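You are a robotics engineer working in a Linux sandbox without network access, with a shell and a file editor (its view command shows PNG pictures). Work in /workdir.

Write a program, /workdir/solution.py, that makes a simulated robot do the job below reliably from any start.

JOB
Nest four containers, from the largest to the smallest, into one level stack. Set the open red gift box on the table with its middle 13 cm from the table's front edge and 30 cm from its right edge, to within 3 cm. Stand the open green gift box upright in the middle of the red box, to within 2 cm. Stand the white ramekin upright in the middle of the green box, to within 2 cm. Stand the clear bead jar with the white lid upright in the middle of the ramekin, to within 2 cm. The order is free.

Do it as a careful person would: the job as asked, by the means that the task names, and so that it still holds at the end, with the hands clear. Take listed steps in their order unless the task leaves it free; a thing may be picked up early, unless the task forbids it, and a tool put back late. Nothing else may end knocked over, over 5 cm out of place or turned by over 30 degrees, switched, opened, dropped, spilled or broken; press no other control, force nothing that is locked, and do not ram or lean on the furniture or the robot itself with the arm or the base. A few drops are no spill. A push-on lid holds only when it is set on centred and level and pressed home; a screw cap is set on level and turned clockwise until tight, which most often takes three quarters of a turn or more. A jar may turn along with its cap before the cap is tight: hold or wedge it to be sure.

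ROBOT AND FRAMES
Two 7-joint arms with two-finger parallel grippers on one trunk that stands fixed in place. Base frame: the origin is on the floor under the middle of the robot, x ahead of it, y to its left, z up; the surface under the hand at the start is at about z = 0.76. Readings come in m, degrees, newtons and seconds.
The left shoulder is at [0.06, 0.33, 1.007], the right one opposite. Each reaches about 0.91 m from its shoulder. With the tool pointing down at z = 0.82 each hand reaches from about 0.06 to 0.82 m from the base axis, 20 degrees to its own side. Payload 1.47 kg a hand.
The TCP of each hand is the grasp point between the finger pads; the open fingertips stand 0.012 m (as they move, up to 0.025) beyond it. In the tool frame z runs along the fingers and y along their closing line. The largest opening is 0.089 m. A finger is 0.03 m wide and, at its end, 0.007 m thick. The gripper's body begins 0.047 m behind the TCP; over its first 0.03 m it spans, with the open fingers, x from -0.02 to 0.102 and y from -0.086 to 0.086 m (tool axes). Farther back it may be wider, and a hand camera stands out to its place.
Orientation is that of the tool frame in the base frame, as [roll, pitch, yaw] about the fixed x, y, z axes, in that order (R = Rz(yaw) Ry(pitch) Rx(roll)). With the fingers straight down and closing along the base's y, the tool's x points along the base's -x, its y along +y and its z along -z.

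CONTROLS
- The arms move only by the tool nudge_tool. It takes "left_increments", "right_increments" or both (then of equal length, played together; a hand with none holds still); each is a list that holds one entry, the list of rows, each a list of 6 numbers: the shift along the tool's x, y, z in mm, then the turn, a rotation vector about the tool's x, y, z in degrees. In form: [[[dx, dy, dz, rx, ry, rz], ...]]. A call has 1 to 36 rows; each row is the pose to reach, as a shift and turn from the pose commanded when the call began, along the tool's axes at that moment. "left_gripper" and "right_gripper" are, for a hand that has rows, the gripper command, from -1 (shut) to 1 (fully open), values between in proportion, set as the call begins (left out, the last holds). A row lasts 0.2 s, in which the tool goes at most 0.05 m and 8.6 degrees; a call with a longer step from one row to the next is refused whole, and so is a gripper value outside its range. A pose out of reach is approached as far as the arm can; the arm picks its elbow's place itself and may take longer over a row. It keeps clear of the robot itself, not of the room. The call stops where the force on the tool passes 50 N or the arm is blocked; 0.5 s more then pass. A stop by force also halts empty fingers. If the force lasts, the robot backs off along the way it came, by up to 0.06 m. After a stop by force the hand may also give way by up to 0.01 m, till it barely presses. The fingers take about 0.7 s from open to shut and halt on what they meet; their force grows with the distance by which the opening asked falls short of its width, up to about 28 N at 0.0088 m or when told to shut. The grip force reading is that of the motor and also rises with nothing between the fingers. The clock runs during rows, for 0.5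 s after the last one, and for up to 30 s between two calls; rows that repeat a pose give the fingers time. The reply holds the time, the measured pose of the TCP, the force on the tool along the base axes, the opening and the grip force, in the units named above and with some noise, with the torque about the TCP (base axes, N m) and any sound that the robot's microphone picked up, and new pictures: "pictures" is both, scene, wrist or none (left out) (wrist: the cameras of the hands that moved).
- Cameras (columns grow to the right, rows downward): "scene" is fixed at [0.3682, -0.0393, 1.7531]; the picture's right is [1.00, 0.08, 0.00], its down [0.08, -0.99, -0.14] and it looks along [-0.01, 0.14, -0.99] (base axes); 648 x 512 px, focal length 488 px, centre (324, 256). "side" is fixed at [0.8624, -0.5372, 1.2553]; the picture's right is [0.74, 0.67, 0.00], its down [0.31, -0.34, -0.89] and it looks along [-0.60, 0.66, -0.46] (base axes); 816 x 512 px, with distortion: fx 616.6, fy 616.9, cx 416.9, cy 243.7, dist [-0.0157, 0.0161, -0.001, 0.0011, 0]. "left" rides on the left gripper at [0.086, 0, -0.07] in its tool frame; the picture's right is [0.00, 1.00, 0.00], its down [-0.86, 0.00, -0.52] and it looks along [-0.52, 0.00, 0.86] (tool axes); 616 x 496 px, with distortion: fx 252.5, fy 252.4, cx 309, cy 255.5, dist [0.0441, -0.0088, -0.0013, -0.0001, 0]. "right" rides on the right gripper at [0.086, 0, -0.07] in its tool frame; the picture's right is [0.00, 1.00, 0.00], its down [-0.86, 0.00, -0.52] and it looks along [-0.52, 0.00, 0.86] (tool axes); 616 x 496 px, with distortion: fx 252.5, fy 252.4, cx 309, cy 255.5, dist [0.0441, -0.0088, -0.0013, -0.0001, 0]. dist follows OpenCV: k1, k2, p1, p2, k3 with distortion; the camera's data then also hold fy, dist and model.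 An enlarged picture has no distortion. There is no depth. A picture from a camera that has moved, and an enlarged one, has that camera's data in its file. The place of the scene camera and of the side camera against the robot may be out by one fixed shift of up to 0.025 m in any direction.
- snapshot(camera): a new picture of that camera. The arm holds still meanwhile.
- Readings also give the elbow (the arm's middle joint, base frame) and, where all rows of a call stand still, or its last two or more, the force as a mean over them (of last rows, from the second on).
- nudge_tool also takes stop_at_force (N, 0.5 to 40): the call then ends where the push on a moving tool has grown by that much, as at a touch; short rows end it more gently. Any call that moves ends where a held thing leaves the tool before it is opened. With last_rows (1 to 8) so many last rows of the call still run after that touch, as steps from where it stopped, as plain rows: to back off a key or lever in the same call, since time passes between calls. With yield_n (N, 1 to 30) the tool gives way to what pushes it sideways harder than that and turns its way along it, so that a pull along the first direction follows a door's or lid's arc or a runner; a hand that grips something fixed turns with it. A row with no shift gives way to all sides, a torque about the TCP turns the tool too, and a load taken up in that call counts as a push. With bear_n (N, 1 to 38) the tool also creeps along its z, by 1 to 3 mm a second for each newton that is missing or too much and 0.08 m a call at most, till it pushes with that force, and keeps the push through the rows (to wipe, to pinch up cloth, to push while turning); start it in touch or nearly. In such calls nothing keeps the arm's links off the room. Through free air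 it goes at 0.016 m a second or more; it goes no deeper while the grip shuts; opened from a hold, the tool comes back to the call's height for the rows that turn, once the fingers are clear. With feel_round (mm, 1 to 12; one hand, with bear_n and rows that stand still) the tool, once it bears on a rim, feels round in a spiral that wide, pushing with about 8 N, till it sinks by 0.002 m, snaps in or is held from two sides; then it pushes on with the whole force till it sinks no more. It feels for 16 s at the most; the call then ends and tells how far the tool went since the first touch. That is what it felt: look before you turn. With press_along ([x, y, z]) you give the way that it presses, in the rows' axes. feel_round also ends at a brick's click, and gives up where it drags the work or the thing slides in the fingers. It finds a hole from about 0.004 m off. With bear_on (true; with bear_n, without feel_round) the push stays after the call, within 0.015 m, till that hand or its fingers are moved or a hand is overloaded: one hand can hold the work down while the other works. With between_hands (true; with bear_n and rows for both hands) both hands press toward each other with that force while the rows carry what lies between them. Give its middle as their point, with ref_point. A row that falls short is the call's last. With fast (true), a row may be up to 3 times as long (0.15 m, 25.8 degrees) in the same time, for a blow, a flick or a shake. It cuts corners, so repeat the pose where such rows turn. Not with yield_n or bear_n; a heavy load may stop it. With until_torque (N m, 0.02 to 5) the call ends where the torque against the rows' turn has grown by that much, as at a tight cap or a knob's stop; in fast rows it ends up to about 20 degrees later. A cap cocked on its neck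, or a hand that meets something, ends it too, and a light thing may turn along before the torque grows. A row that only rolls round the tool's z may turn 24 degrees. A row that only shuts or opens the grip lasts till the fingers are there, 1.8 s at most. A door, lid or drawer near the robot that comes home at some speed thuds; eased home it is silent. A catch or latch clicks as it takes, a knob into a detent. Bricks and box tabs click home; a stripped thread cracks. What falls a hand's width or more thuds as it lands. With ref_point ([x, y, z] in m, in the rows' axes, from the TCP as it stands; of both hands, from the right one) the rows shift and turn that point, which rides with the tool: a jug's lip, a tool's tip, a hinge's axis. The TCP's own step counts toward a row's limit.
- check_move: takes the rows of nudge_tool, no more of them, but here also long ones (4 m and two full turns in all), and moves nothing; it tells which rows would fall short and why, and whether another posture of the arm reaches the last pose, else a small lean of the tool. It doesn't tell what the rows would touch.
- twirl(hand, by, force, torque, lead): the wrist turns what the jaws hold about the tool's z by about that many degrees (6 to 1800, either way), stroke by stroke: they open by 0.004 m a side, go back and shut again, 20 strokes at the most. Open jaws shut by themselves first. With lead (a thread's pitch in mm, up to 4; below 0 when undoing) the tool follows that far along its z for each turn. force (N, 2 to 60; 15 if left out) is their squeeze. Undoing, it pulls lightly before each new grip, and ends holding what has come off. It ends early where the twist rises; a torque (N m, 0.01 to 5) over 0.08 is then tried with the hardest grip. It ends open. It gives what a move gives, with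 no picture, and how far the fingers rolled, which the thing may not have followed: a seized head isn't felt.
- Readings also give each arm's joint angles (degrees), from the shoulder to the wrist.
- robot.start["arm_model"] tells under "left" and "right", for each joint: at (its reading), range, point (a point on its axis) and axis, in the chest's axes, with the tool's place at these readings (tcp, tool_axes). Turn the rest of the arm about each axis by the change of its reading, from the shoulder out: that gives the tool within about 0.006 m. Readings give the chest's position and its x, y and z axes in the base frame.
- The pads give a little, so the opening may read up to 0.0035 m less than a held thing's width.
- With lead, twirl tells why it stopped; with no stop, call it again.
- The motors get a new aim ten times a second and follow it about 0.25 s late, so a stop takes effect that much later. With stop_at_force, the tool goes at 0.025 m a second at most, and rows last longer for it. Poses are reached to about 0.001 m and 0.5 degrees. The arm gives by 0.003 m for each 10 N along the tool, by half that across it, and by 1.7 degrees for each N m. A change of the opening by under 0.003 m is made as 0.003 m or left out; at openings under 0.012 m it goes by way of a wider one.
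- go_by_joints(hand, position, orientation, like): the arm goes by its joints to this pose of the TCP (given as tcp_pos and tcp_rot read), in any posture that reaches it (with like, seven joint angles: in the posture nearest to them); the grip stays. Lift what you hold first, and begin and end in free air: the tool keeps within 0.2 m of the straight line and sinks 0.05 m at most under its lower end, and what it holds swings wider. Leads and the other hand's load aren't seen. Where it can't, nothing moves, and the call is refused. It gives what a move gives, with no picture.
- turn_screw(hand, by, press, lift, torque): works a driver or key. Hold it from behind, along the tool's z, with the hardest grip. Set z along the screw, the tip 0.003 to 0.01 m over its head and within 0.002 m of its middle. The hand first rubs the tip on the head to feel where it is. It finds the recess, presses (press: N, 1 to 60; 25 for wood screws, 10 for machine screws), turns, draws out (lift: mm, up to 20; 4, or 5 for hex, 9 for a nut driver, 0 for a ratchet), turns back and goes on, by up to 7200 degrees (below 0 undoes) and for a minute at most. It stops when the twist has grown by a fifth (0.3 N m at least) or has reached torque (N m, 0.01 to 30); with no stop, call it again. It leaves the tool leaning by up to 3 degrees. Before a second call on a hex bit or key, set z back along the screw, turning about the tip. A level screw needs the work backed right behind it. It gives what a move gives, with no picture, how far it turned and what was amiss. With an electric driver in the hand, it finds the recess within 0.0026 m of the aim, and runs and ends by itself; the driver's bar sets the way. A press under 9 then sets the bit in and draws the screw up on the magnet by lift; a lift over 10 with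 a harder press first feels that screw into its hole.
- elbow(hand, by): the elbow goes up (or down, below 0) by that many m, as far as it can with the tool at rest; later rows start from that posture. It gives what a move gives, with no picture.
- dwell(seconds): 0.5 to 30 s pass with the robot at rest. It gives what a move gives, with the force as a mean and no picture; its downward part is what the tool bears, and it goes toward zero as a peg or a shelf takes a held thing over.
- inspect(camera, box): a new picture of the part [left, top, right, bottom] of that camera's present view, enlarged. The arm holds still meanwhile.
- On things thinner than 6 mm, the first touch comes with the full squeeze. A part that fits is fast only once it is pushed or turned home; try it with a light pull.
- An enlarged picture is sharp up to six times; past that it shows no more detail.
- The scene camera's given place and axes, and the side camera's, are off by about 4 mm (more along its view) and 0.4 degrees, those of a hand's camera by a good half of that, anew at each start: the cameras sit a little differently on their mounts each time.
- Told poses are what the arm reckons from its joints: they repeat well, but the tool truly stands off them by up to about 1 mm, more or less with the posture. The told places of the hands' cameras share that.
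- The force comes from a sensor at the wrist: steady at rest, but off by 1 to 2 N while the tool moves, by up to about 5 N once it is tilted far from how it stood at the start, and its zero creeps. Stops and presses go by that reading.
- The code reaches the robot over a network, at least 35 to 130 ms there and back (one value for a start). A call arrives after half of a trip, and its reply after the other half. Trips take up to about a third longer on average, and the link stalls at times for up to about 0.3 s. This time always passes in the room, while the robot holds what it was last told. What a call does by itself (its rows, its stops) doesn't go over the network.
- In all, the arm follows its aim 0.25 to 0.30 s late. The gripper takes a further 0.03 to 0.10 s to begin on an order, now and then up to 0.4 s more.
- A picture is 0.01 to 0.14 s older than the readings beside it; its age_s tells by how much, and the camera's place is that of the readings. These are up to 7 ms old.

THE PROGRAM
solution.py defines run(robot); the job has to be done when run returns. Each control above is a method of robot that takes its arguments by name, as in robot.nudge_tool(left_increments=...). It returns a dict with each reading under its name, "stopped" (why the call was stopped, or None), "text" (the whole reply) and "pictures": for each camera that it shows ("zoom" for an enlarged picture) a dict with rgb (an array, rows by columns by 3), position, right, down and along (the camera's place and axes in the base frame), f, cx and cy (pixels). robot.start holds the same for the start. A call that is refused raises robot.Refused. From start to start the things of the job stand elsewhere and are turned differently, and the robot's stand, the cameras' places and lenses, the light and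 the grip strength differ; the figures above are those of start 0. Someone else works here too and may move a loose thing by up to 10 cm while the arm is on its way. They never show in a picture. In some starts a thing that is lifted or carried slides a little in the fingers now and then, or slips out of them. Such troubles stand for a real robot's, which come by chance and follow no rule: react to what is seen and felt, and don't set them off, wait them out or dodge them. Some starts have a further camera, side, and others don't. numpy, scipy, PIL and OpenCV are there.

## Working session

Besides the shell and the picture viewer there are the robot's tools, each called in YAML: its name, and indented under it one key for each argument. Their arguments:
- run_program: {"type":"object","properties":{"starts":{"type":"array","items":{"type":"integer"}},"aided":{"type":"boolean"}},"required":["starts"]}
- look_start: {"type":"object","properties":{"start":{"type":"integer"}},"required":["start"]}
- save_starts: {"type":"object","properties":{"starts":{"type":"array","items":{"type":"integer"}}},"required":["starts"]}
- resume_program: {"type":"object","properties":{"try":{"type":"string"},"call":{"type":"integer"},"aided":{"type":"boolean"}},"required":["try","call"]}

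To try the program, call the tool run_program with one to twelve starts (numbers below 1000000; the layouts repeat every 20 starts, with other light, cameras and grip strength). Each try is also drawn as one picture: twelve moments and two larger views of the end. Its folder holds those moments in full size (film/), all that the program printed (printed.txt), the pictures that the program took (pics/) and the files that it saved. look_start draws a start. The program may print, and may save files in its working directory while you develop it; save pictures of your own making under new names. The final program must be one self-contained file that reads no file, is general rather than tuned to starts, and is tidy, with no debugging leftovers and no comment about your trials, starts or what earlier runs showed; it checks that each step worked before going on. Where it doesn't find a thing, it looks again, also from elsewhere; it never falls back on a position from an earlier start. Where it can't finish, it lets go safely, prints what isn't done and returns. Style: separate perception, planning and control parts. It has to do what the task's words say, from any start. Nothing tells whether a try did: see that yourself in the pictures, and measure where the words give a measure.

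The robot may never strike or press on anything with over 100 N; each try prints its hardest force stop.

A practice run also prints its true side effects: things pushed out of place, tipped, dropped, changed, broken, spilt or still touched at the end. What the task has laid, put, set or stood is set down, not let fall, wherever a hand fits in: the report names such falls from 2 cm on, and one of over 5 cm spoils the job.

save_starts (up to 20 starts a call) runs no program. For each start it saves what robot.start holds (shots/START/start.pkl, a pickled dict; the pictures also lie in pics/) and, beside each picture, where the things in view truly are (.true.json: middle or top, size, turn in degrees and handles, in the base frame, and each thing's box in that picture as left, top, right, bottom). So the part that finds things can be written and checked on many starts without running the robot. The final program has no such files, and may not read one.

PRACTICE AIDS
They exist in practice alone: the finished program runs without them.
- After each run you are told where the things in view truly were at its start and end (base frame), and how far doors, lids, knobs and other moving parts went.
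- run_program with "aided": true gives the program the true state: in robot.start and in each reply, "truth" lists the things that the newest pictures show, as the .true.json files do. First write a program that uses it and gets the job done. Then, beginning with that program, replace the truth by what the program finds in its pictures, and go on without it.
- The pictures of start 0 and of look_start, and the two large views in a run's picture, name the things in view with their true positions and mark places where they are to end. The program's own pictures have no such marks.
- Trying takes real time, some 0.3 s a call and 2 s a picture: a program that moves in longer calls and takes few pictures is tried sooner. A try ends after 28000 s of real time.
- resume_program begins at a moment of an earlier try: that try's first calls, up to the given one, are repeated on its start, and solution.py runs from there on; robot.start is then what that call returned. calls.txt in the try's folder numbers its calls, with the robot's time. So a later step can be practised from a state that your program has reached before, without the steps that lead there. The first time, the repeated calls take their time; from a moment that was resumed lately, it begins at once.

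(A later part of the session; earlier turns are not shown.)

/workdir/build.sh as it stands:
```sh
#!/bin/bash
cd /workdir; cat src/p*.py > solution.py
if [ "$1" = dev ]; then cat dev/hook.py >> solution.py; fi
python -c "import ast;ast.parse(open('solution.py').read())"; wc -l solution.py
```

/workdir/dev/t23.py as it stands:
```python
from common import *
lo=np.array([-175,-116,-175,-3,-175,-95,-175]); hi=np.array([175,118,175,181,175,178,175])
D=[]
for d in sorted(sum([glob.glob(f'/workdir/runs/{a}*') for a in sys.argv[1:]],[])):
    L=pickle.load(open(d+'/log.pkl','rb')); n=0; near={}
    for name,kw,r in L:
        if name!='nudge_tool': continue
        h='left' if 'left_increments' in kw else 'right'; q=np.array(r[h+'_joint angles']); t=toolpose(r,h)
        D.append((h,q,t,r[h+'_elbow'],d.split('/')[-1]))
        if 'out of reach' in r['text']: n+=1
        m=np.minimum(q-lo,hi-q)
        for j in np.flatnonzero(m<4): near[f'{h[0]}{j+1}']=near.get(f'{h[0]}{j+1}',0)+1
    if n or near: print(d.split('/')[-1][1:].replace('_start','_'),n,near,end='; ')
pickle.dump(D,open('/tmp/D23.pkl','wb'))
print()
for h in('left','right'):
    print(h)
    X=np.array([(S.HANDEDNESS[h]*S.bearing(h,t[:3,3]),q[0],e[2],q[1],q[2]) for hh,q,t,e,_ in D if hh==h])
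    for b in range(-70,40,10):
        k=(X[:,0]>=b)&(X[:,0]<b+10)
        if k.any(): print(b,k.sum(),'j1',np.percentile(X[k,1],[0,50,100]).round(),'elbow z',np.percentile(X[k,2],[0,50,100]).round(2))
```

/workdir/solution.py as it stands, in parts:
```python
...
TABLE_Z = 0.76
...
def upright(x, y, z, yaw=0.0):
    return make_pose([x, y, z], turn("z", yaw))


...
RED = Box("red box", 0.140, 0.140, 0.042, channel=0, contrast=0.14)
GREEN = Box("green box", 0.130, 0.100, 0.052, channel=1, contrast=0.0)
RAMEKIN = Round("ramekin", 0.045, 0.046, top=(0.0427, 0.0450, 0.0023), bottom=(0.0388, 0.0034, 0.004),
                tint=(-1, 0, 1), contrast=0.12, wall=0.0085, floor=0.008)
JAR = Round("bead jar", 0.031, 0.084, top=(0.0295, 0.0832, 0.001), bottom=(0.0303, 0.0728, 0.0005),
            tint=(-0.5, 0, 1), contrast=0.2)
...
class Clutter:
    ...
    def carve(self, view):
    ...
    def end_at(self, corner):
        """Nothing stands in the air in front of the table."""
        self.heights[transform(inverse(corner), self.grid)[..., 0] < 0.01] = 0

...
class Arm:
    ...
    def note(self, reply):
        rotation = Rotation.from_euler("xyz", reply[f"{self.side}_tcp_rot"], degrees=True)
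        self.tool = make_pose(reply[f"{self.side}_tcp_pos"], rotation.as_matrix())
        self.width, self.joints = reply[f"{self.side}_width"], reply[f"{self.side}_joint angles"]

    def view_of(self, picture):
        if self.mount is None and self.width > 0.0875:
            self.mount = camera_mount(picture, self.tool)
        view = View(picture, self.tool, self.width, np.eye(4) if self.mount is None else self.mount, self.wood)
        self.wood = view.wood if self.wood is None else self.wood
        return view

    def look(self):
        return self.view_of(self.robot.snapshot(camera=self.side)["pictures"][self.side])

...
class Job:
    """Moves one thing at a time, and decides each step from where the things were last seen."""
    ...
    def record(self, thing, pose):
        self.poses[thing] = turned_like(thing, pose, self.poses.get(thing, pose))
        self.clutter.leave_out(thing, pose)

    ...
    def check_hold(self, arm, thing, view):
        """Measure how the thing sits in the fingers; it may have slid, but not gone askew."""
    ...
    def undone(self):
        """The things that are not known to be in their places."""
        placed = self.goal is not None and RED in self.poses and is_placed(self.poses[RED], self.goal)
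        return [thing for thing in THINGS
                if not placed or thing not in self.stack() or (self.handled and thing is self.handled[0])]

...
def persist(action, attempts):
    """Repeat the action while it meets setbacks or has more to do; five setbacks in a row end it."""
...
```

run_program:
  starts: [23,237,37,57,41,43]
  aided: true

```text
start 23: the program ran to its end; ended at 171 s after 95 calls; force stops 0; side effects: none; picture: runs/017_start23/film.png
truly, at the start (base frame, m): gift box middle [0.43, 0.17, 0.781], turned -90.0 degrees; table front strip top [0.435, 0.55, 0.76], turned -90.0 degrees; gift box middle [0.392, 0.329, 0.786], turned -90.0 degrees; gift box top [0.43, 0.17, 0.764], turned -90.0 degrees; ramekin middle [0.457, -0.231, 0.783], turned -77.0 degrees; bead jar middle [0.71, 0.024, 0.8], turned -63.0 degrees; dish top [0.457, -0.231, 0.768], turned -77.0 degrees; steel tweezers middle [0.662, 0.232, 0.764], turned 177.0 degrees; tweezer leg middle [0.671, 0.237, 0.764], turned to -0.0 degrees (shut 0.0, open 5.0); gem picker pen middle [0.662, 0.29, 0.765], turned 83.0 degrees; bead jar lid middle [0.71, 0.024, 0.838], turned -63.0 degrees; gold gem box lid middle [0.773, 0.175, 0.776], turned to -0.0 degrees (shut 0.0, open 150.0); glue cap middle [0.765, 0.31, 0.77], turned -90.0 degrees; gold gem box middle [0.775, 0.175, 0.768], turned -104.0 degrees; triangular gem tray middle [0.835, 0.257, 0.764], turned -78.0 degrees; silver gem box lid middle [0.843, 0.172, 0.776], turned to -0.0 degrees (shut 0.0, open 150.0)
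truly, at the end (base frame, m): gift box middle [0.429, -0.05, 0.781], turned -90.0 degrees; table front strip top [0.435, 0.55, 0.76], turned -90.0 degrees; gift box middle [0.425, -0.05, 0.79], turned -90.0 degrees; gift box top [0.429, -0.05, 0.764], turned -90.0 degrees; ramekin middle [0.424, -0.054, 0.791], turned -78.0 degrees; green parcel top [0.425, -0.05, 0.768], turned -90.0 degrees; bead jar middle [0.423, -0.054, 0.816], turned -63.0 degrees; dish top [0.424, -0.054, 0.776], turned -78.0 degrees
truly, parts that move: tweezer leg turns from 0 (shut) to 5 (open) degrees: -0 at the start, -0 to -0 on the way, -0 at the end; gold gem box lid turns from 0 (shut) to 150 (open) degrees: -0 at the start, -0 to -0 on the way, -0 at the end; silver gem box lid turns from 0 (shut) to 150 (open) degrees: -0 at the start, -0 to -0 on the way, -0 at the end; embossing folder lid turns from 0 (shut) to 115 (open) degrees: -0 at the start, -0 to -0 on the way, -0 at the end; press bed slides from 0 (shut) to 210 (open) mm: 0 at the start, 0 to 0 on the way, 0 at the end; press roller turns from 0 (shut) to 360 (open) degrees: 0 at the start, 0 to 0 on the way, 0 at the end; press crank turns from 0 (shut) to 360 (open) degrees: 0 at the start, 0 to 0 on the way, 0 at the end; star punch lever turns from 0 (shut) to 21 (open) degrees: -0 at the start, -0 to -0 on the way, -0 at the end
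All four containers are nested in their place.
time 171 cpu 14

start 237: the program ran to its end; ended at 159 s after 96 calls; force stops 0; side effects: none; picture: runs/017_start237/film.png
truly, at the start (base frame, m): gift box middle [0.342, 0.101, 0.781], turned 114.0 degrees; table front strip top [0.335, 0.5, 0.76], turned -90.0 degrees; gift box middle [0.369, 0.329, 0.786], turned -90.0 degrees; gift box top [0.342, 0.101, 0.764], turned 114.0 degrees; ramekin middle [0.313, -0.289, 0.783], turned 149.0 degrees; green parcel top [0.369, 0.329, 0.764], turned -90.0 degrees; bead jar middle [0.548, -0.054, 0.8], turned 73.0 degrees; dish top [0.313, -0.289, 0.768], turned 149.0 degrees; bead jar lid middle [0.548, -0.054, 0.838], turned 73.0 degrees; steel tweezers middle [0.562, 0.182, 0.764], turned 177.0 degrees; tweezer leg middle [0.571, 0.187, 0.764], turned to -0.0 degrees (shut 0.0, open 5.0); gem picker pen middle [0.562, 0.24, 0.765], turned 83.0 degrees; gold gem box lid middle [0.673, 0.125, 0.776], turned to -0.0 degrees (shut 0.0, open 150.0); gold gem box middle [0.675, 0.125, 0.768], turned -104.0 degrees; glue cap middle [0.665, 0.26, 0.77], turned -90.0 degrees; embossing folder lid middle [0.589, -0.204, 0.798], turned to -0.0 degrees (shut 0.0, open 115.0)
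truly, at the end (base frame, m): gift box middle [0.332, -0.098, 0.781], turned 90.0 degrees; table front strip top [0.335, 0.5, 0.76], turned -90.0 degrees; gift box middle [0.327, -0.098, 0.79], turned -90.0 degrees; gift box top [0.332, -0.098, 0.764], turned 90.0 degrees; ramekin middle [0.328, -0.101, 0.791], turned 165.0 degrees; green parcel top [0.327, -0.098, 0.768], turned -90.0 degrees; bead jar middle [0.327, -0.1, 0.816], turned 88.0 degrees; dish top [0.328, -0.101, 0.776], turned 165.0 degrees; green card offcut middle [0.61, -0.345, 0.76], turned -19.0 degrees; craft mat middle [0.642, 0.5, 0.761], turned -90.0 degrees; craft glue bottle middle [0.671, 0.497, 0.774], turned -57.0 degrees; bead jar lid middle [0.327, -0.1, 0.854], turned 88.0 degrees; cream card sheet middle [0.68, -0.6, 0.821], its own corners [[0.601, -0.499, 0.82], [0.611, -0.709, 0.82], [0.759, -0.701, 0.82], [0.748, -0.491, 0.82]], 100% lying open; rainbow gift tag middle [0.656, 0.542, 0.763], turned -83.0 degrees; gem picker pen middle [0.562, 0.24, 0.765], turned 83.0 degrees; red gift tag middle [0.667, 0.415, 0.762], turned -88.0 degrees
truly, parts that move: tweezer leg turns from 0 (shut) to 5 (open) degrees: -0 at the start, -0 to -0 on the way, -0 at the end; gold gem box lid turns from 0 (shut) to 150 (open) degrees: -0 at the start, -0 to -0 on the way, -0 at the end; embossing folder lid turns from 0 (shut) to 115 (open) degrees: -0 at the start, -0 to -0 on the way, -0 at the end; silver gem box lid turns from 0 (shut) to 150 (open) degrees: -0 at the start, -0 to -0 on the way, -0 at the end; press crank turns from 0 (shut) to 360 (open) degrees: 0 at the start, 0 to 0 on the way, 0 at the end; press bed slides from 0 (shut) to 210 (open) mm: 0 at the start, 0 to 0 on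 the way, 0 at the end; press roller turns from 0 (shut) to 360 (open) degrees: 0 at the start, 0 to 0 on the way, 0 at the end; star punch lever turns from 0 (shut) to 21 (open) degrees: -0 at the start, -0 to -0 on the way, -0 at the end
All four containers are nested in their place.
time 159 cpu 19

start 37: the program ran to its end; ended at 154 s after 94 calls; force stops 0; side effects: none; picture: runs/017_start37/film.png
truly, at the start (base frame, m): gift box middle [0.342, 0.101, 0.781], turned 114.0 degrees; gift box middle [0.369, 0.329, 0.786], turned -90.0 degrees; gift box top [0.342, 0.101, 0.764], turned 114.0 degrees; ramekin middle [0.313, -0.289, 0.783], turned 149.0 degrees; green parcel top [0.369, 0.329, 0.764], turned -90.0 degrees; bead jar middle [0.548, -0.054, 0.8], turned 73.0 degrees; dish top [0.313, -0.289, 0.768], turned 149.0 degrees; bead jar lid middle [0.548, -0.054, 0.838], turned 73.0 degrees; steel tweezers middle [0.562, 0.182, 0.764], turned 177.0 degrees; tweezer leg middle [0.571, 0.187, 0.764], turned to -0.0 degrees (shut 0.0, open 5.0); gem picker pen middle [0.562, 0.24, 0.765], turned 83.0 degrees; gold gem box lid middle [0.673, 0.125, 0.776], turned to -0.0 degrees (shut 0.0, open 150.0); gold gem box middle [0.675, 0.125, 0.768], turned -104.0 degrees; glue cap middle [0.665, 0.26, 0.77], turned -90.0 degrees; silver gem box lid middle [0.743, 0.122, 0.776], turned to -0.0 degrees (shut 0.0, open 150.0); hole punch lever middle [0.768, 0.037, 0.805], turned to -0.0 degrees (shut 0.0, open 21.0)
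truly, at the end (base frame, m): gift box middle [0.331, -0.098, 0.781], turned 90.0 degrees; table front strip top [0.335, 0.5, 0.76], turned -90.0 degrees; gift box middle [0.327, -0.098, 0.79], turned -91.0 degrees; gift box top [0.331, -0.098, 0.764], turned 90.0 degrees; ramekin middle [0.326, -0.101, 0.791], turned 165.0 degrees; green parcel top [0.327, -0.098, 0.768], turned -91.0 degrees; bead jar middle [0.326, -0.101, 0.816], turned 88.0 degrees; dish top [0.326, -0.101, 0.776], turned 165.0 degrees; green card offcut middle [0.61, -0.345, 0.76], turned -19.0 degrees; craft mat middle [0.642, 0.5, 0.761], turned -90.0 degrees; craft glue bottle middle [0.671, 0.497, 0.774], turned -57.0 degrees; bead jar lid middle [0.326, -0.101, 0.854], turned 88.0 degrees; cream card sheet middle [0.68, -0.6, 0.821], its own corners [[0.601, -0.499, 0.82], [0.611, -0.709, 0.82], [0.759, -0.701, 0.82], [0.748, -0.491, 0.82]], 100% lying open; gem picker pen middle [0.562, 0.24, 0.765], turned 83.0 degrees; red gift tag middle [0.667, 0.415, 0.762], turned -88.0 degrees; gold glitter word middle [0.665, 0.415, 0.763], turned -88.0 degrees
truly, parts that move: tweezer leg turns from 0 (shut) to 5 (open) degrees: -0 at the start, -0 to -0 on the way, -0 at the end; gold gem box lid turns from 0 (shut) to 150 (open) degrees: -0 at the start, -0 to -0 on the way, -0 at the end; silver gem box lid turns from 0 (shut) to 150 (open) degrees: -0 at the start, -0 to -0 on the way, -0 at the end; hole punch lever turns from 0 (shut) to 21 (open) degrees: -0 at the start, -0 to -0 on the way, -0 at the end; press crank turns from 0 (shut) to 360 (open) degrees: 0 at the start, 0 to 0 on the way, 0 at the end; embossing folder lid turns from 0 (shut) to 115 (open) degrees: -0 at the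 start, -0 to -0 on the way, -0 at the end; press bed slides from 0 (shut) to 210 (open) mm: 0 at the start, 0 to 0 on the way, 0 at the end; press roller turns from 0 (shut) to 360 (open) degrees: 0 at the start, 0 to 0 on the way, 0 at the end
All four containers are nested in their place.
time 154 cpu 15

start 57: the program ran to its end; ended at 156 s after 94 calls; force stops 0; side effects: none; picture: runs/017_start57/film.png
truly, at the start (base frame, m): gift box middle [0.342, 0.101, 0.781], turned 114.0 degrees; table front strip top [0.335, 0.5, 0.76], turned -90.0 degrees; gift box middle [0.369, 0.329, 0.786], turned -90.0 degrees; gift box top [0.342, 0.101, 0.764], turned 114.0 degrees; ramekin middle [0.313, -0.289, 0.783], turned 149.0 degrees; green parcel top [0.369, 0.329, 0.764], turned -90.0 degrees; bead jar middle [0.548, -0.054, 0.8], turned 73.0 degrees; dish top [0.313, -0.289, 0.768], turned 149.0 degrees; bead jar lid middle [0.548, -0.054, 0.838], turned 73.0 degrees; steel tweezers middle [0.562, 0.182, 0.764], turned 177.0 degrees; tweezer leg middle [0.571, 0.187, 0.764], turned to -0.0 degrees (shut 0.0, open 5.0); embossing folder lid middle [0.589, -0.204, 0.798], turned to -0.0 degrees (shut 0.0, open 115.0); gem picker pen middle [0.562, 0.24, 0.765], turned 83.0 degrees; press bed middle [0.59, -0.205, 0.791], slid to 0.0 (shut 0.0, open 0.21); gold gem box lid middle [0.673, 0.125, 0.776], turned to -0.0 degrees (shut 0.0, open 150.0); gold gem box middle [0.675, 0.125, 0.768], turned -104.0 degrees
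truly, at the end (base frame, m): gift box middle [0.331, -0.1, 0.781], turned 90.0 degrees; table front strip top [0.335, 0.5, 0.76], turned -90.0 degrees; gift box middle [0.328, -0.101, 0.79], turned -90.0 degrees; gift box top [0.331, -0.1, 0.764], turned 90.0 degrees; ramekin middle [0.328, -0.105, 0.791], turned 164.0 degrees; green parcel top [0.328, -0.101, 0.768], turned -90.0 degrees; bead jar middle [0.328, -0.105, 0.816], turned 88.0 degrees; dish top [0.328, -0.105, 0.776], turned 164.0 degrees; green card offcut middle [0.61, -0.345, 0.76], turned -19.0 degrees; craft mat middle [0.642, 0.5, 0.761], turned -90.0 degrees; bead jar lid middle [0.328, -0.105, 0.854], turned 88.0 degrees; craft glue bottle middle [0.671, 0.497, 0.774], turned -57.0 degrees; cream card sheet middle [0.68, -0.6, 0.821], its own corners [[0.601, -0.499, 0.82], [0.611, -0.709, 0.82], [0.759, -0.701, 0.82], [0.748, -0.491, 0.82]], 100% lying open; rainbow gift tag middle [0.656, 0.542, 0.763], turned -83.0 degrees; gem picker pen middle [0.562, 0.24, 0.765], turned 83.0 degrees; red gift tag middle [0.667, 0.415, 0.762], turned -88.0 degrees
truly, parts that move: tweezer leg turns from 0 (shut) to 5 (open) degrees: -0 at the start, -0 to -0 on the way, -0 at the end; embossing folder lid turns from 0 (shut) to 115 (open) degrees: -0 at the start, -0 to -0 on the way, -0 at the end; press bed slides from 0 (shut) to 210 (open) mm: 0 at the start, 0 to 0 on the way, 0 at the end; gold gem box lid turns from 0 (shut) to 150 (open) degrees: -0 at the start, -0 to -0 on the way, -0 at the end; silver gem box lid turns from 0 (shut) to 150 (open) degrees: -0 at the start, -0 to -0 on the way, -0 at the end; press crank turns from 0 (shut) to 360 (open) degrees: 0 at the start, 0 to 0 on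 the way, 0 at the end; press roller turns from 0 (shut) to 360 (open) degrees: 0 at the start, 0 to 0 on the way, 0 at the end; star punch lever turns from 0 (shut) to 21 (open) degrees: -0 at the start, -0 to -0 on the way, -0 at the end
All four containers are nested in their place.
time 156 cpu 13

start 41: the program ran to its end; ended at 162 s after 97 calls; force stops 0; side effects: none; picture: runs/017_start41/film.png
truly, at the start (base frame, m): gift box middle [0.406, 0.119, 0.781], turned -60.0 degrees; table front strip top [0.385, 0.5, 0.76], turned -90.0 degrees; gift box middle [0.364, 0.324, 0.786], turned -90.0 degrees; gift box top [0.406, 0.119, 0.764], turned -60.0 degrees; ramekin middle [0.514, -0.304, 0.783], turned -28.0 degrees; green parcel top [0.364, 0.324, 0.764], turned -90.0 degrees; bead jar middle [0.607, 0.031, 0.8], turned -100.0 degrees; dish top [0.514, -0.304, 0.768], turned -28.0 degrees; bead jar lid middle [0.607, 0.031, 0.838], turned -100.0 degrees; steel tweezers middle [0.612, 0.182, 0.764], turned 177.0 degrees; tweezer leg middle [0.621, 0.187, 0.764], turned to -0.0 degrees (shut 0.0, open 5.0); gem picker pen middle [0.612, 0.24, 0.765], turned 83.0 degrees; gold gem box lid middle [0.723, 0.125, 0.776], turned to -0.0 degrees (shut 0.0, open 150.0); gold gem box middle [0.725, 0.125, 0.768], turned -104.0 degrees; embossing folder lid middle [0.639, -0.204, 0.798], turned to -0.0 degrees (shut 0.0, open 115.0); press bed middle [0.64, -0.205, 0.791], slid to 0.0 (shut 0.0, open 0.21)
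truly, at the end (base frame, m): gift box middle [0.381, -0.099, 0.781], turned -90.0 degrees; table front strip top [0.385, 0.5, 0.76], turned -90.0 degrees; gift box middle [0.377, -0.1, 0.79], turned -90.0 degrees; gift box top [0.381, -0.099, 0.764], turned -90.0 degrees; ramekin middle [0.377, -0.103, 0.791], turned -28.0 degrees; green parcel top [0.377, -0.1, 0.768], turned -90.0 degrees; bead jar middle [0.377, -0.103, 0.816], turned -99.0 degrees; dish top [0.377, -0.103, 0.776], turned -28.0 degrees; bead jar lid middle [0.377, -0.103, 0.854], turned -99.0 degrees
truly, parts that move: tweezer leg turns from 0 (shut) to 5 (open) degrees: -0 at the start, -0 to -0 on the way, -0 at the end; gold gem box lid turns from 0 (shut) to 150 (open) degrees: -0 at the start, -0 to -0 on the way, -0 at the end; embossing folder lid turns from 0 (shut) to 115 (open) degrees: -0 at the start, -0 to -0 on the way, -0 at the end; press bed slides from 0 (shut) to 210 (open) mm: 0 at the start, 0 to 0 on the way, 0 at the end; silver gem box lid turns from 0 (shut) to 150 (open) degrees: -0 at the start, -0 to -0 on the way, -0 at the end; press roller turns from 0 (shut) to 360 (open) degrees: 0 at the start, 0 to 0 on the way, 0 at the end; press crank turns from 0 (shut) to 360 (open) degrees: 0 at the start, 0 to 0 on the way, 0 at the end; star punch lever turns from 0 (shut) to 21 (open) degrees: -0 at the start, -0 to -0 on the way, -0 at the end
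All four containers are nested in their place.
time 162 cpu 15

start 43: the program ran to its end; ended at 159 s after 94 calls; force stops 0; side effects: none; picture: runs/017_start43/film.png
truly, at the start (base frame, m): gift box middle [0.43, 0.17, 0.781], turned -90.0 degrees; table front strip top [0.435, 0.55, 0.76], turned -90.0 degrees; gift box middle [0.392, 0.329, 0.786], turned -90.0 degrees; gift box top [0.43, 0.17, 0.764], turned -90.0 degrees; ramekin middle [0.457, -0.231, 0.783], turned -77.0 degrees; green parcel top [0.392, 0.329, 0.764], turned -90.0 degrees; bead jar middle [0.71, 0.024, 0.8], turned -63.0 degrees; dish top [0.457, -0.231, 0.768], turned -77.0 degrees; embossing folder lid middle [0.689, -0.154, 0.798], turned to -0.0 degrees (shut 0.0, open 115.0); press bed middle [0.69, -0.155, 0.791], slid to 0.0 (shut 0.0, open 0.21); press crank middle [0.815, -0.253, 0.884], turned to 0.0 degrees (shut 0.0, open 360.0); green card offcut middle [0.71, -0.295, 0.76], turned -19.0 degrees; bead jar lid middle [0.71, 0.024, 0.838], turned -63.0 degrees; press roller middle [0.815, -0.155, 0.817], turned to 0.0 degrees (shut 0.0, open 360.0); steel tweezers middle [0.662, 0.232, 0.764], turned 177.0 degrees; tweezer leg middle [0.671, 0.237, 0.764], turned to -0.0 degrees (shut 0.0, open 5.0)
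truly, at the end (base frame, m): gift box middle [0.431, -0.049, 0.781], turned -90.0 degrees; table front strip top [0.435, 0.55, 0.76], turned -90.0 degrees; gift box middle [0.428, -0.049, 0.79], turned -90.0 degrees; gift box top [0.431, -0.049, 0.764], turned -90.0 degrees; ramekin middle [0.427, -0.053, 0.791], turned -76.0 degrees; green parcel top [0.428, -0.049, 0.768], turned -90.0 degrees; bead jar middle [0.428, -0.053, 0.816], turned -62.0 degrees; dish top [0.427, -0.053, 0.776], turned -76.0 degrees
truly, parts that move: embossing folder lid turns from 0 (shut) to 115 (open) degrees: -0 at the start, -0 to -0 on the way, -0 at the end; press bed slides from 0 (shut) to 210 (open) mm: 0 at the start, 0 to 0 on the way, 0 at the end; press crank turns from 0 (shut) to 360 (open) degrees: 0 at the start, 0 to 0 on the way, 0 at the end; press roller turns from 0 (shut) to 360 (open) degrees: 0 at the start, 0 to 0 on the way, 0 at the end; tweezer leg turns from 0 (shut) to 5 (open) degrees: -0 at the start, -0 to -0 on the way, -0 at the end; gold gem box lid turns from 0 (shut) to 150 (open) degrees: -0 at the start, -0 to -0 on the way, -0 at the end; star punch lever turns from 0 (shut) to 21 (open) degrees: -0 at the start, -0 to -0 on the way, -0 at the end; hole punch lever turns from 0 (shut) to 21 (open) degrees: -0 at the start, -0 to -0 on the way, -0 at the end
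All four containers are nested in their place.
time 159 cpu 14
```

```bash
cd /workdir/dev; python t23.py 017 | head -24; grep -h JOINTS ../runs/017_start*/debug.txt | head -5; grep -B1 JOINTS ../runs/017_start23/debug.txt | cut -c1-120; python summ.py 017 | cut -c1-230; sed -n 62,64p ../runs/015_start237/calls.txt
cd ..; ./build.sh dev; cat >> solution.py <<'E'

def _run(robot):
    L = pickle.load(open('/workdir/runs/015_start237/log.pkl', 'rb'))
    job = Job(robot); st = dict(L[0][2])
    for side, arm in job.arms.items():
        arm.note(st); job.clutter.carve(arm.view_of(st['pictures'][side]))
    for name, kw, r in L[1:52]:
        if name == 'nudge_tool': job.arms['left' if 'left_increments' in kw else 'right'].note(r)
        if name == 'snapshot' and kw['camera'] != 'scene' and job.arms[kw['camera']].width > 0.08:
            job.clutter.carve(job.arms[kw['camera']].view_of(r['pictures'][kw['camera']]))
    for name, kw, r in L[52:63]:
        if name == 'nudge_tool': job.arms['left' if 'left_increments' in kw else 'right'].note(r)
    job.corner = upright(0.2018, -0.398, TABLE_Z); job.goal = upright(0.3318, -0.098, TABLE_Z); job.clutter.end_at(job.corner)
    job.record(RED, upright(0.3316, -0.0971, TABLE_Z)); job.record(RAMEKIN, upright(0.313, -0.289, TABLE_Z)); job.record(JAR, upright(0.548, -0.054, TABLE_Z))
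    arm = job.arms['left']; arm.holding = GREEN; job.handled = GREEN, 'left'
    job.poses[GREEN] = upright(0.328, -0.0977, 0.8218, 90)
    try: job.check_hold(arm, GREEN, arm.look())
    except Setback as s: print(s)
    persist(job.step, 30); persist(job.finish, 4); print([t.name for t in job.undone()])
E
```

```text
17_23 0 {'l7': 1}; 17_237 0 {'l7': 2}; 17_37 0 {'l7': 2}; 17_41 0 {'l7': 2}; 17_57 0 {'l7': 2}; 
left
-60 37 j1 [24. 30. 58.] elbow z [1.22 1.26 1.3 ]
-50 48 j1 [16. 38. 54.] elbow z [1.22 1.26 1.3 ]
-40 35 j1 [11. 26. 48.] elbow z [1.23 1.3  1.31]
-30 43 j1 [19. 28. 85.] elbow z [1.15 1.24 1.3 ]
-10 42 j1 [-5.  1. 35.] elbow z [1.29 1.3  1.31]
20 15 j1 [-11.   6.  58.] elbow z [1.15 1.27 1.28]
right
-50 41 j1 [ 45.  46. 140.] elbow z [1.22 1.3  1.3 ]
-40 16 j1 [ 39.  43. 132.] elbow z [1.23 1.3  1.31]
-30 25 j1 [36. 37. 42.] elbow z [1.24 1.26 1.3 ]
-20 35 j1 [ 31.  32. 114.] elbow z [1.21 1.29 1.3 ]
-10 10 j1 [ 32. 109. 117.] elbow z [1.18 1.21 1.26]
20 18 j1 [-126.   18.   66.] elbow z [1.12 1.26 1.26]
t5 JOINTS right [15.5, -39.7, -31.6, 131.9, -19.9, 83.7, -159.3] [0.3377, -0.4802, 1.0494] None
t11 JOINTS left [15.6, -39.6, -31.7, 131.8, -19.8, 83.8, -159.5] [0.3376, 0.4797, 1.0498] None
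t4 JOINTS right [15.7, -39.6, -31.7, 131.8, -19.9, 83.9, -159.3] [0.3377, -0.4797, 1.0497] None
t98 JOINTS left [15.7, -39.8, -31.8, 131.8, -19.8, 83.8, -159.1] [0.3376, 0.4799, 1.0505] None
t4 JOINTS right [15.6, -39.6, -31.7, 131.8, -19.7, 83.9, -159.0] [0.3374, -0.4791, 1.0496] None
t3 right n9 g1.0 -> [0.3371, -0.4791, 1.0497] [179.8, -0.1, 151.7] w0.0888 F[0.1, 0.1, 0.0] j48 
t5 JOINTS right [15.5, -39.7, -31.6, 131.9, -19.9, 83.7, -159.3] [0.3377, -0.4802, 1.0494] None
--
t10 left n9 g1.0 -> [0.3366, 0.48, 1.0504] [-179.8, -0.2, -151.9] w0.0888 F[0.0, -0.1, -0.2] j58 
t11 JOINTS left [15.6, -39.6, -31.7, 131.8, -19.8, 83.8, -159.5] [0.3376, 0.4797, 1.0498] None
017_start23 stops 4 t:gre0.78 | red:34 gre:40/39/39 ram:44/43 bea:67/67/68 | bead l c0.29 h-0 l12
017_start37 stops 4  | red:34 gre:39/38/39 ram:44/44 bea:67/67/67 | bead r c0.08 h-0 l0
017_start41 stops 4 t:gre0.72 | red:33 gre:39/39/39 ram:44/43/44 bea:68/68/68 | bead l c0.20 h-0 l0
017_start43 stops 4 t:red0.78 t:gre0.79 | red:33 gre:39/38/38 ram:44/44 bea:66/66/66 | bead l c0.28 h0 l12
017_start57 stops 4 t:gre0.75 t:ram0.78 | red:34 gre:38/38/38 ram:44/44 bea:67/67/67 | bead r c0.08 h-0 l0
017_start237 stops 4  | red:35 gre:38/38/44/43 ram:44/47 bea:68/68/68 | bead r c0.08 h-0 l0
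62 108.6 s nudge_tool
63 108.7 s snapshot
64 115.1 s nudge_tool
1512 solution.py
```

resume_program:
  try: "015_start237"
  call: 62
  aided: true

```text
start 237: the program ran to its end; ended at 242 s after 88 calls; force stops 0; side effects: none; picture: runs/018_start237/film.png
truly, at the start (base frame, m): gift box middle [0.342, 0.101, 0.781], turned 114.0 degrees; table front strip top [0.335, 0.5, 0.76], turned -90.0 degrees; gift box middle [0.369, 0.329, 0.786], turned -90.0 degrees; gift box top [0.342, 0.101, 0.764], turned 114.0 degrees; ramekin middle [0.313, -0.289, 0.783], turned 149.0 degrees; green parcel top [0.369, 0.329, 0.764], turned -90.0 degrees; bead jar middle [0.548, -0.054, 0.8], turned 73.0 degrees; dish top [0.313, -0.289, 0.768], turned 149.0 degrees; bead jar lid middle [0.548, -0.054, 0.838], turned 73.0 degrees; steel tweezers middle [0.562, 0.182, 0.764], turned 177.0 degrees; tweezer leg middle [0.571, 0.187, 0.764], turned to -0.0 degrees (shut 0.0, open 5.0); gem picker pen middle [0.562, 0.24, 0.765], turned 83.0 degrees; gold gem box lid middle [0.673, 0.125, 0.776], turned to -0.0 degrees (shut 0.0, open 150.0); gold gem box middle [0.675, 0.125, 0.768], turned -104.0 degrees; glue cap middle [0.665, 0.26, 0.77], turned -90.0 degrees; embossing folder lid middle [0.589, -0.204, 0.798], turned to -0.0 degrees (shut 0.0, open 115.0)
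truly, at the end (base frame, m): gift box middle [0.332, -0.101, 0.781], turned 89.0 degrees; table front strip top [0.335, 0.5, 0.76], turned -90.0 degrees; gift box middle [0.328, -0.102, 0.79], turned -90.0 degrees; gift box top [0.332, -0.101, 0.764], turned 89.0 degrees; ramekin middle [0.328, -0.105, 0.791], turned 149.0 degrees; green parcel top [0.328, -0.102, 0.768], turned -90.0 degrees; bead jar middle [0.327, -0.104, 0.816], turned 73.0 degrees; dish top [0.328, -0.105, 0.776], turned 149.0 degrees; craft mat middle [0.642, 0.5, 0.761], turned -90.0 degrees; green card offcut middle [0.61, -0.345, 0.76], turned -19.0 degrees; bead jar lid middle [0.327, -0.104, 0.854], turned 73.0 degrees; craft glue bottle middle [0.671, 0.497, 0.774], turned -57.0 degrees; cream card sheet middle [0.68, -0.6, 0.821], its own corners [[0.601, -0.499, 0.82], [0.611, -0.709, 0.82], [0.759, -0.701, 0.82], [0.748, -0.491, 0.82]], 100% lying open; rainbow gift tag middle [0.656, 0.542, 0.763], turned -83.0 degrees; gem picker pen middle [0.562, 0.24, 0.765], turned 83.0 degrees; red gift tag middle [0.667, 0.415, 0.762], turned -88.0 degrees
truly, parts that move: tweezer leg turns from 0 (shut) to 5 (open) degrees: -0 at the start, -0 to -0 on the way, -0 at the end; gold gem box lid turns from 0 (shut) to 150 (open) degrees: -0 at the start, -0 to -0 on the way, -0 at the end; embossing folder lid turns from 0 (shut) to 115 (open) degrees: -0 at the start, -0 to -0 on the way, -0 at the end; silver gem box lid turns from 0 (shut) to 150 (open) degrees: -0 at the start, -0 to -0 on the way, -0 at the end; press crank turns from 0 (shut) to 360 (open) degrees: 0 at the start, 0 to 0 on the way, 0 at the end; press bed slides from 0 (shut) to 210 (open) mm: 0 at the start, 0 to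 0 on the way, 0 at the end; press roller turns from 0 (shut) to 360 (open) degrees: 0 at the start, 0 to 0 on the way, 0 at the end; star punch lever turns from 0 (shut) to 21 (open) degrees: -0 at the start, -0 to -0 on the way, -0 at the end
the green box has gone askew in the fingers
Setback: the ramekin is no longer where it was.
[]
time 242 cpu 17
```

```bash
cd /workdir/dev; for d in ../runs/017_start*; do echo -n "$(basename $d): "; grep -E "^t[0-9]+ (right|JOINTS right)" $d/debug.txt | sed -E 's/.*JOINTS right \[([-0-9.]+).*/[J \1]/; s/.* j(-?[0-9]+) .*/\1/' | tr '\n' ' '; echo; done; grep -v "      fit" ../runs/018_start237/debug.txt | cut -c1-170 | head -32
```

```text
017_start23: 48 [J 15.5] 33 16 39 42 41 40 39 39 39 48 48 51 50 50 46 21 
017_start237: 50 [J 15.7] 33 16 32 32 32 31 31 31 31 47 47 46 46 46 43 36 37 36 38 37 37 37 39 46 46 46 46 46 43 18 
017_start37: 50 [J 15.6] 33 16 32 32 31 31 31 31 31 46 46 46 46 46 43 36 37 36 38 37 37 37 39 46 45 46 46 45 42 18 
017_start41: 49 [J 15.8] 33 16 106 109 110 114 117 117 115 114 132 133 140 140 127 118 66 [J 15.7] 
017_start43: -126 [J 15.6] 33 16 38 41 41 40 38 38 38 48 48 50 50 49 45 20 
017_start57: 47 [J 15.7] 33 16 32 32 31 31 31 31 31 47 47 46 46 46 43 36 37 37 38 37 37 37 39 46 46 46 46 45 42 18 
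picture 1 {'camera': 'left'}
   held_pose green box: [0.328, -0.0881, 0.7966] yaw 89.8 tilt 29.7 TRUE [0.328, -0.102] z0.764 yaw -90.0 tilt 29 hold [-9.9 48.5 63.8]
SETBACK the green box has gone askew in the fingers
t115 left n15 g -> [0.3771, -0.0976, 0.8601] [179.9, -0.5, -90.3] w0.0028 F[-0.1, 0.0, 0.2] j31 stopped in row 2 (left hand): the force on the tool changed by as much as 
t117 left n4 g-0.77 -> [0.3762, -0.0972, 0.8601] [179.9, -0.5, -90.2] w0.0099 F[0.0, 0.0, 0.4] j31 
t119 left n6 g -> [0.3773, -0.0959, 0.9803] [179.9, -0.5, -90.2] w0.0099 F[-0.3, -0.4, 0.2] j30 
t120 JOINTS right [15.7, -39.7, -31.7, 131.7, -19.8, 83.9, -159.1] [0.3375, -0.4795, 1.05] None
t124 left n14 g1.0 -> [0.4782, -0.089, 0.9794] [-180.0, -0.1, 179.8] w0.0888 F[-0.4, -0.1, 0.0] j20 
picture 7 {'camera': 'left'}
   seek green box: [0.3293, -0.086, 0.7961] yaw 89.1 tilt 30.4 TRUE [0.328, -0.097] z0.764 yaw -90.0 tilt 18
t126 left n3 g1.0 -> [0.4811, -0.1554, 0.9798] [179.9, -0.1, 179.9] w0.0888 F[-0.4, -0.6, -0.1] j30 
picture 9 {'camera': 'left'}
   track green box: [0.3294, -0.0852, 0.7965] yaw 89.0 tilt 29.9 TRUE [0.328, -0.097] z0.764 yaw -90.0 tilt 18
t130 left n18 g1.0 -> [0.3364, 0.4791, 1.0496] [-180.0, -0.3, -151.7] w0.0888 F[-0.3, -0.8, -0.1] j-11 
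t132 JOINTS left [16.1, -39.6, -32.0, 131.6, -19.8, 84.1, -159.2] [0.3377, 0.4797, 1.0499] None
t134 right n11 g1.0 -> [0.3513, -0.0963, 0.9803] [179.9, 0.1, -179.8] w0.0888 F[-0.1, -0.1, -0.3] j42 
picture 13 {'camera': 'right'}
   seek red box: [0.3324, -0.1016, 0.76] yaw -1.4 tilt 0.0 TRUE [0.332, -0.101] z0.76 yaw 90.0 tilt 0
t136 right n2 g1.0 -> [0.3489, -0.0858, 0.9802] [-180.0, 0.1, 179.7] w0.0888 F[0.1, 0.0, 0.1] j42 
picture 15 {'camera': 'right'}
   seek green box: [0.3282, -0.0881, 0.7858] yaw 89.5 tilt 18.2 TRUE [0.328, -0.097] z0.764 yaw -90.0 tilt 18
t137 right n3 g1.0 -> [0.3473, -0.1582, 0.9799] [-180.0, 0.1, 179.9] w0.0888 F[0.1, 0.2, -0.2] j39 
picture 17 {'camera': 'right'}
   track green box: [0.3299, -0.0896, 0.7836] yaw 89.4 tilt 16.7 TRUE [0.328, -0.097] z0.764 yaw -90.0 tilt 18
check every row is in reach
PLAN green box right cost 0.72 heading -91 lean 17 goal [0.3318, -0.098, 0.76] yaw 0.0 tilt 0.0
t141 right n15 g-0.64 -> [0.3723, -0.1486, 0.9798] [178.6, -16.4, 89.8] w0.0161 F[0.1, -0.1, -0.2] j25 
t142 right n2 g -> [0.3736, -0.1363, 0.9396] [178.3, -16.7, 89.5] w0.0161 F[-0.3, 0.3, -0.6] j26 
t145 right n13 g -> [0.3744, -0.119, 0.8817] [178.2, -16.7, 89.5] w0.0161 F[0.2, 0.0, -0.2] j29 
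picture 22 {'camera': 'right'}
   track green box: [0.329, -0.089, 0.7848] yaw 89.4 tilt 17.8 TRUE [0.328, -0.097] z0.764 yaw -90.0 tilt 18
t149 right n14 g -> [0.3771, -0.1016, 0.8226] [179.6, -17.7, 89.1] w0.0161 F[0.2, 0.1, -0.2] j33 
```

```bash
cd /workdir/dev; awk '/^picture 7 /,/^t130/' ../runs/018_start237/debug.txt | cut -c1-130 | head -20; awk '/^picture 15 /,/^check/' ../runs/018_start237/debug.txt | cut -c1-130 | sort -r -k2 | head -8
```

```text
picture 7 {'camera': 'left'}
      fit s0.83 v0.44 c0.12 [0.3293, -0.086, 0.7961] yaw 89.1 tilt 30.4
      fit s0.73 v0.65 c-0.09 [0.6562, 0.2737, 0.76] yaw 0.5 tilt 0.0
      fit s0.76 v0.59 c-0.09 [0.6711, 0.2889, 0.76] yaw 90.5 tilt 0.0
      fit s0.69 v0.60 c-0.09 [0.3532, -0.1023, 0.76] yaw 89.7 tilt 0.0
      fit s0.62 v0.58 c-0.07 [0.353, -0.1011, 0.764] yaw 89.7 tilt 0.0
      fit s0.43 v0.86 c-0.08 [0.553, -0.1946, 0.7639] yaw -1.0 tilt 0.0
      fit s0.75 v0.64 c-0.09 [0.6506, 0.2684, 0.764] yaw 0.5 tilt 0.0
   seek green box: [0.3293, -0.086, 0.7961] yaw 89.1 tilt 30.4 TRUE [0.328, -0.097] z0.764 yaw -90.0 tilt 18
t126 left n3 g1.0 -> [0.4811, -0.1554, 0.9798] [179.9, -0.1, 179.9] w0.0888 F[-0.4, -0.6, -0.1] j30 
picture 9 {'camera': 'left'}
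      fit s1.00 v0.42 c0.17 [0.3294, -0.0852, 0.7965] yaw 89.0 tilt 29.9
   track green box: [0.3294, -0.0852, 0.7965] yaw 89.0 tilt 29.9 TRUE [0.328, -0.097] z0.764 yaw -90.0 tilt 18
t130 left n18 g1.0 -> [0.3364, 0.4791, 1.0496] [-180.0, -0.3, -151.7] w0.0888 F[-0.3, -0.8, -0.1] j-11 
      fit s1.00 v1.00 c0.10 [0.3282, -0.0881, 0.7858] yaw 89.5 tilt 18.2
      fit s1.00 v1.00 c0.06 [0.3299, -0.0896, 0.7836] yaw 89.4 tilt 16.7
t137 right n3 g1.0 -> [0.3473, -0.1582, 0.9799] [-180.0, 0.1, 179.9] w0.0888 F[0.1, 0.2, -0.2] j39 
   track green box: [0.3299, -0.0896, 0.7836] yaw 89.4 tilt 16.7 TRUE [0.328, -0.097] z0.764 yaw -90.0 tilt 18
   seek green box: [0.3282, -0.0881, 0.7858] yaw 89.5 tilt 18.2 TRUE [0.328, -0.097] z0.764 yaw -90.0 tilt 18
check every row is in reach
picture 17 {'camera': 'right'}
picture 15 {'camera': 'right'}
```

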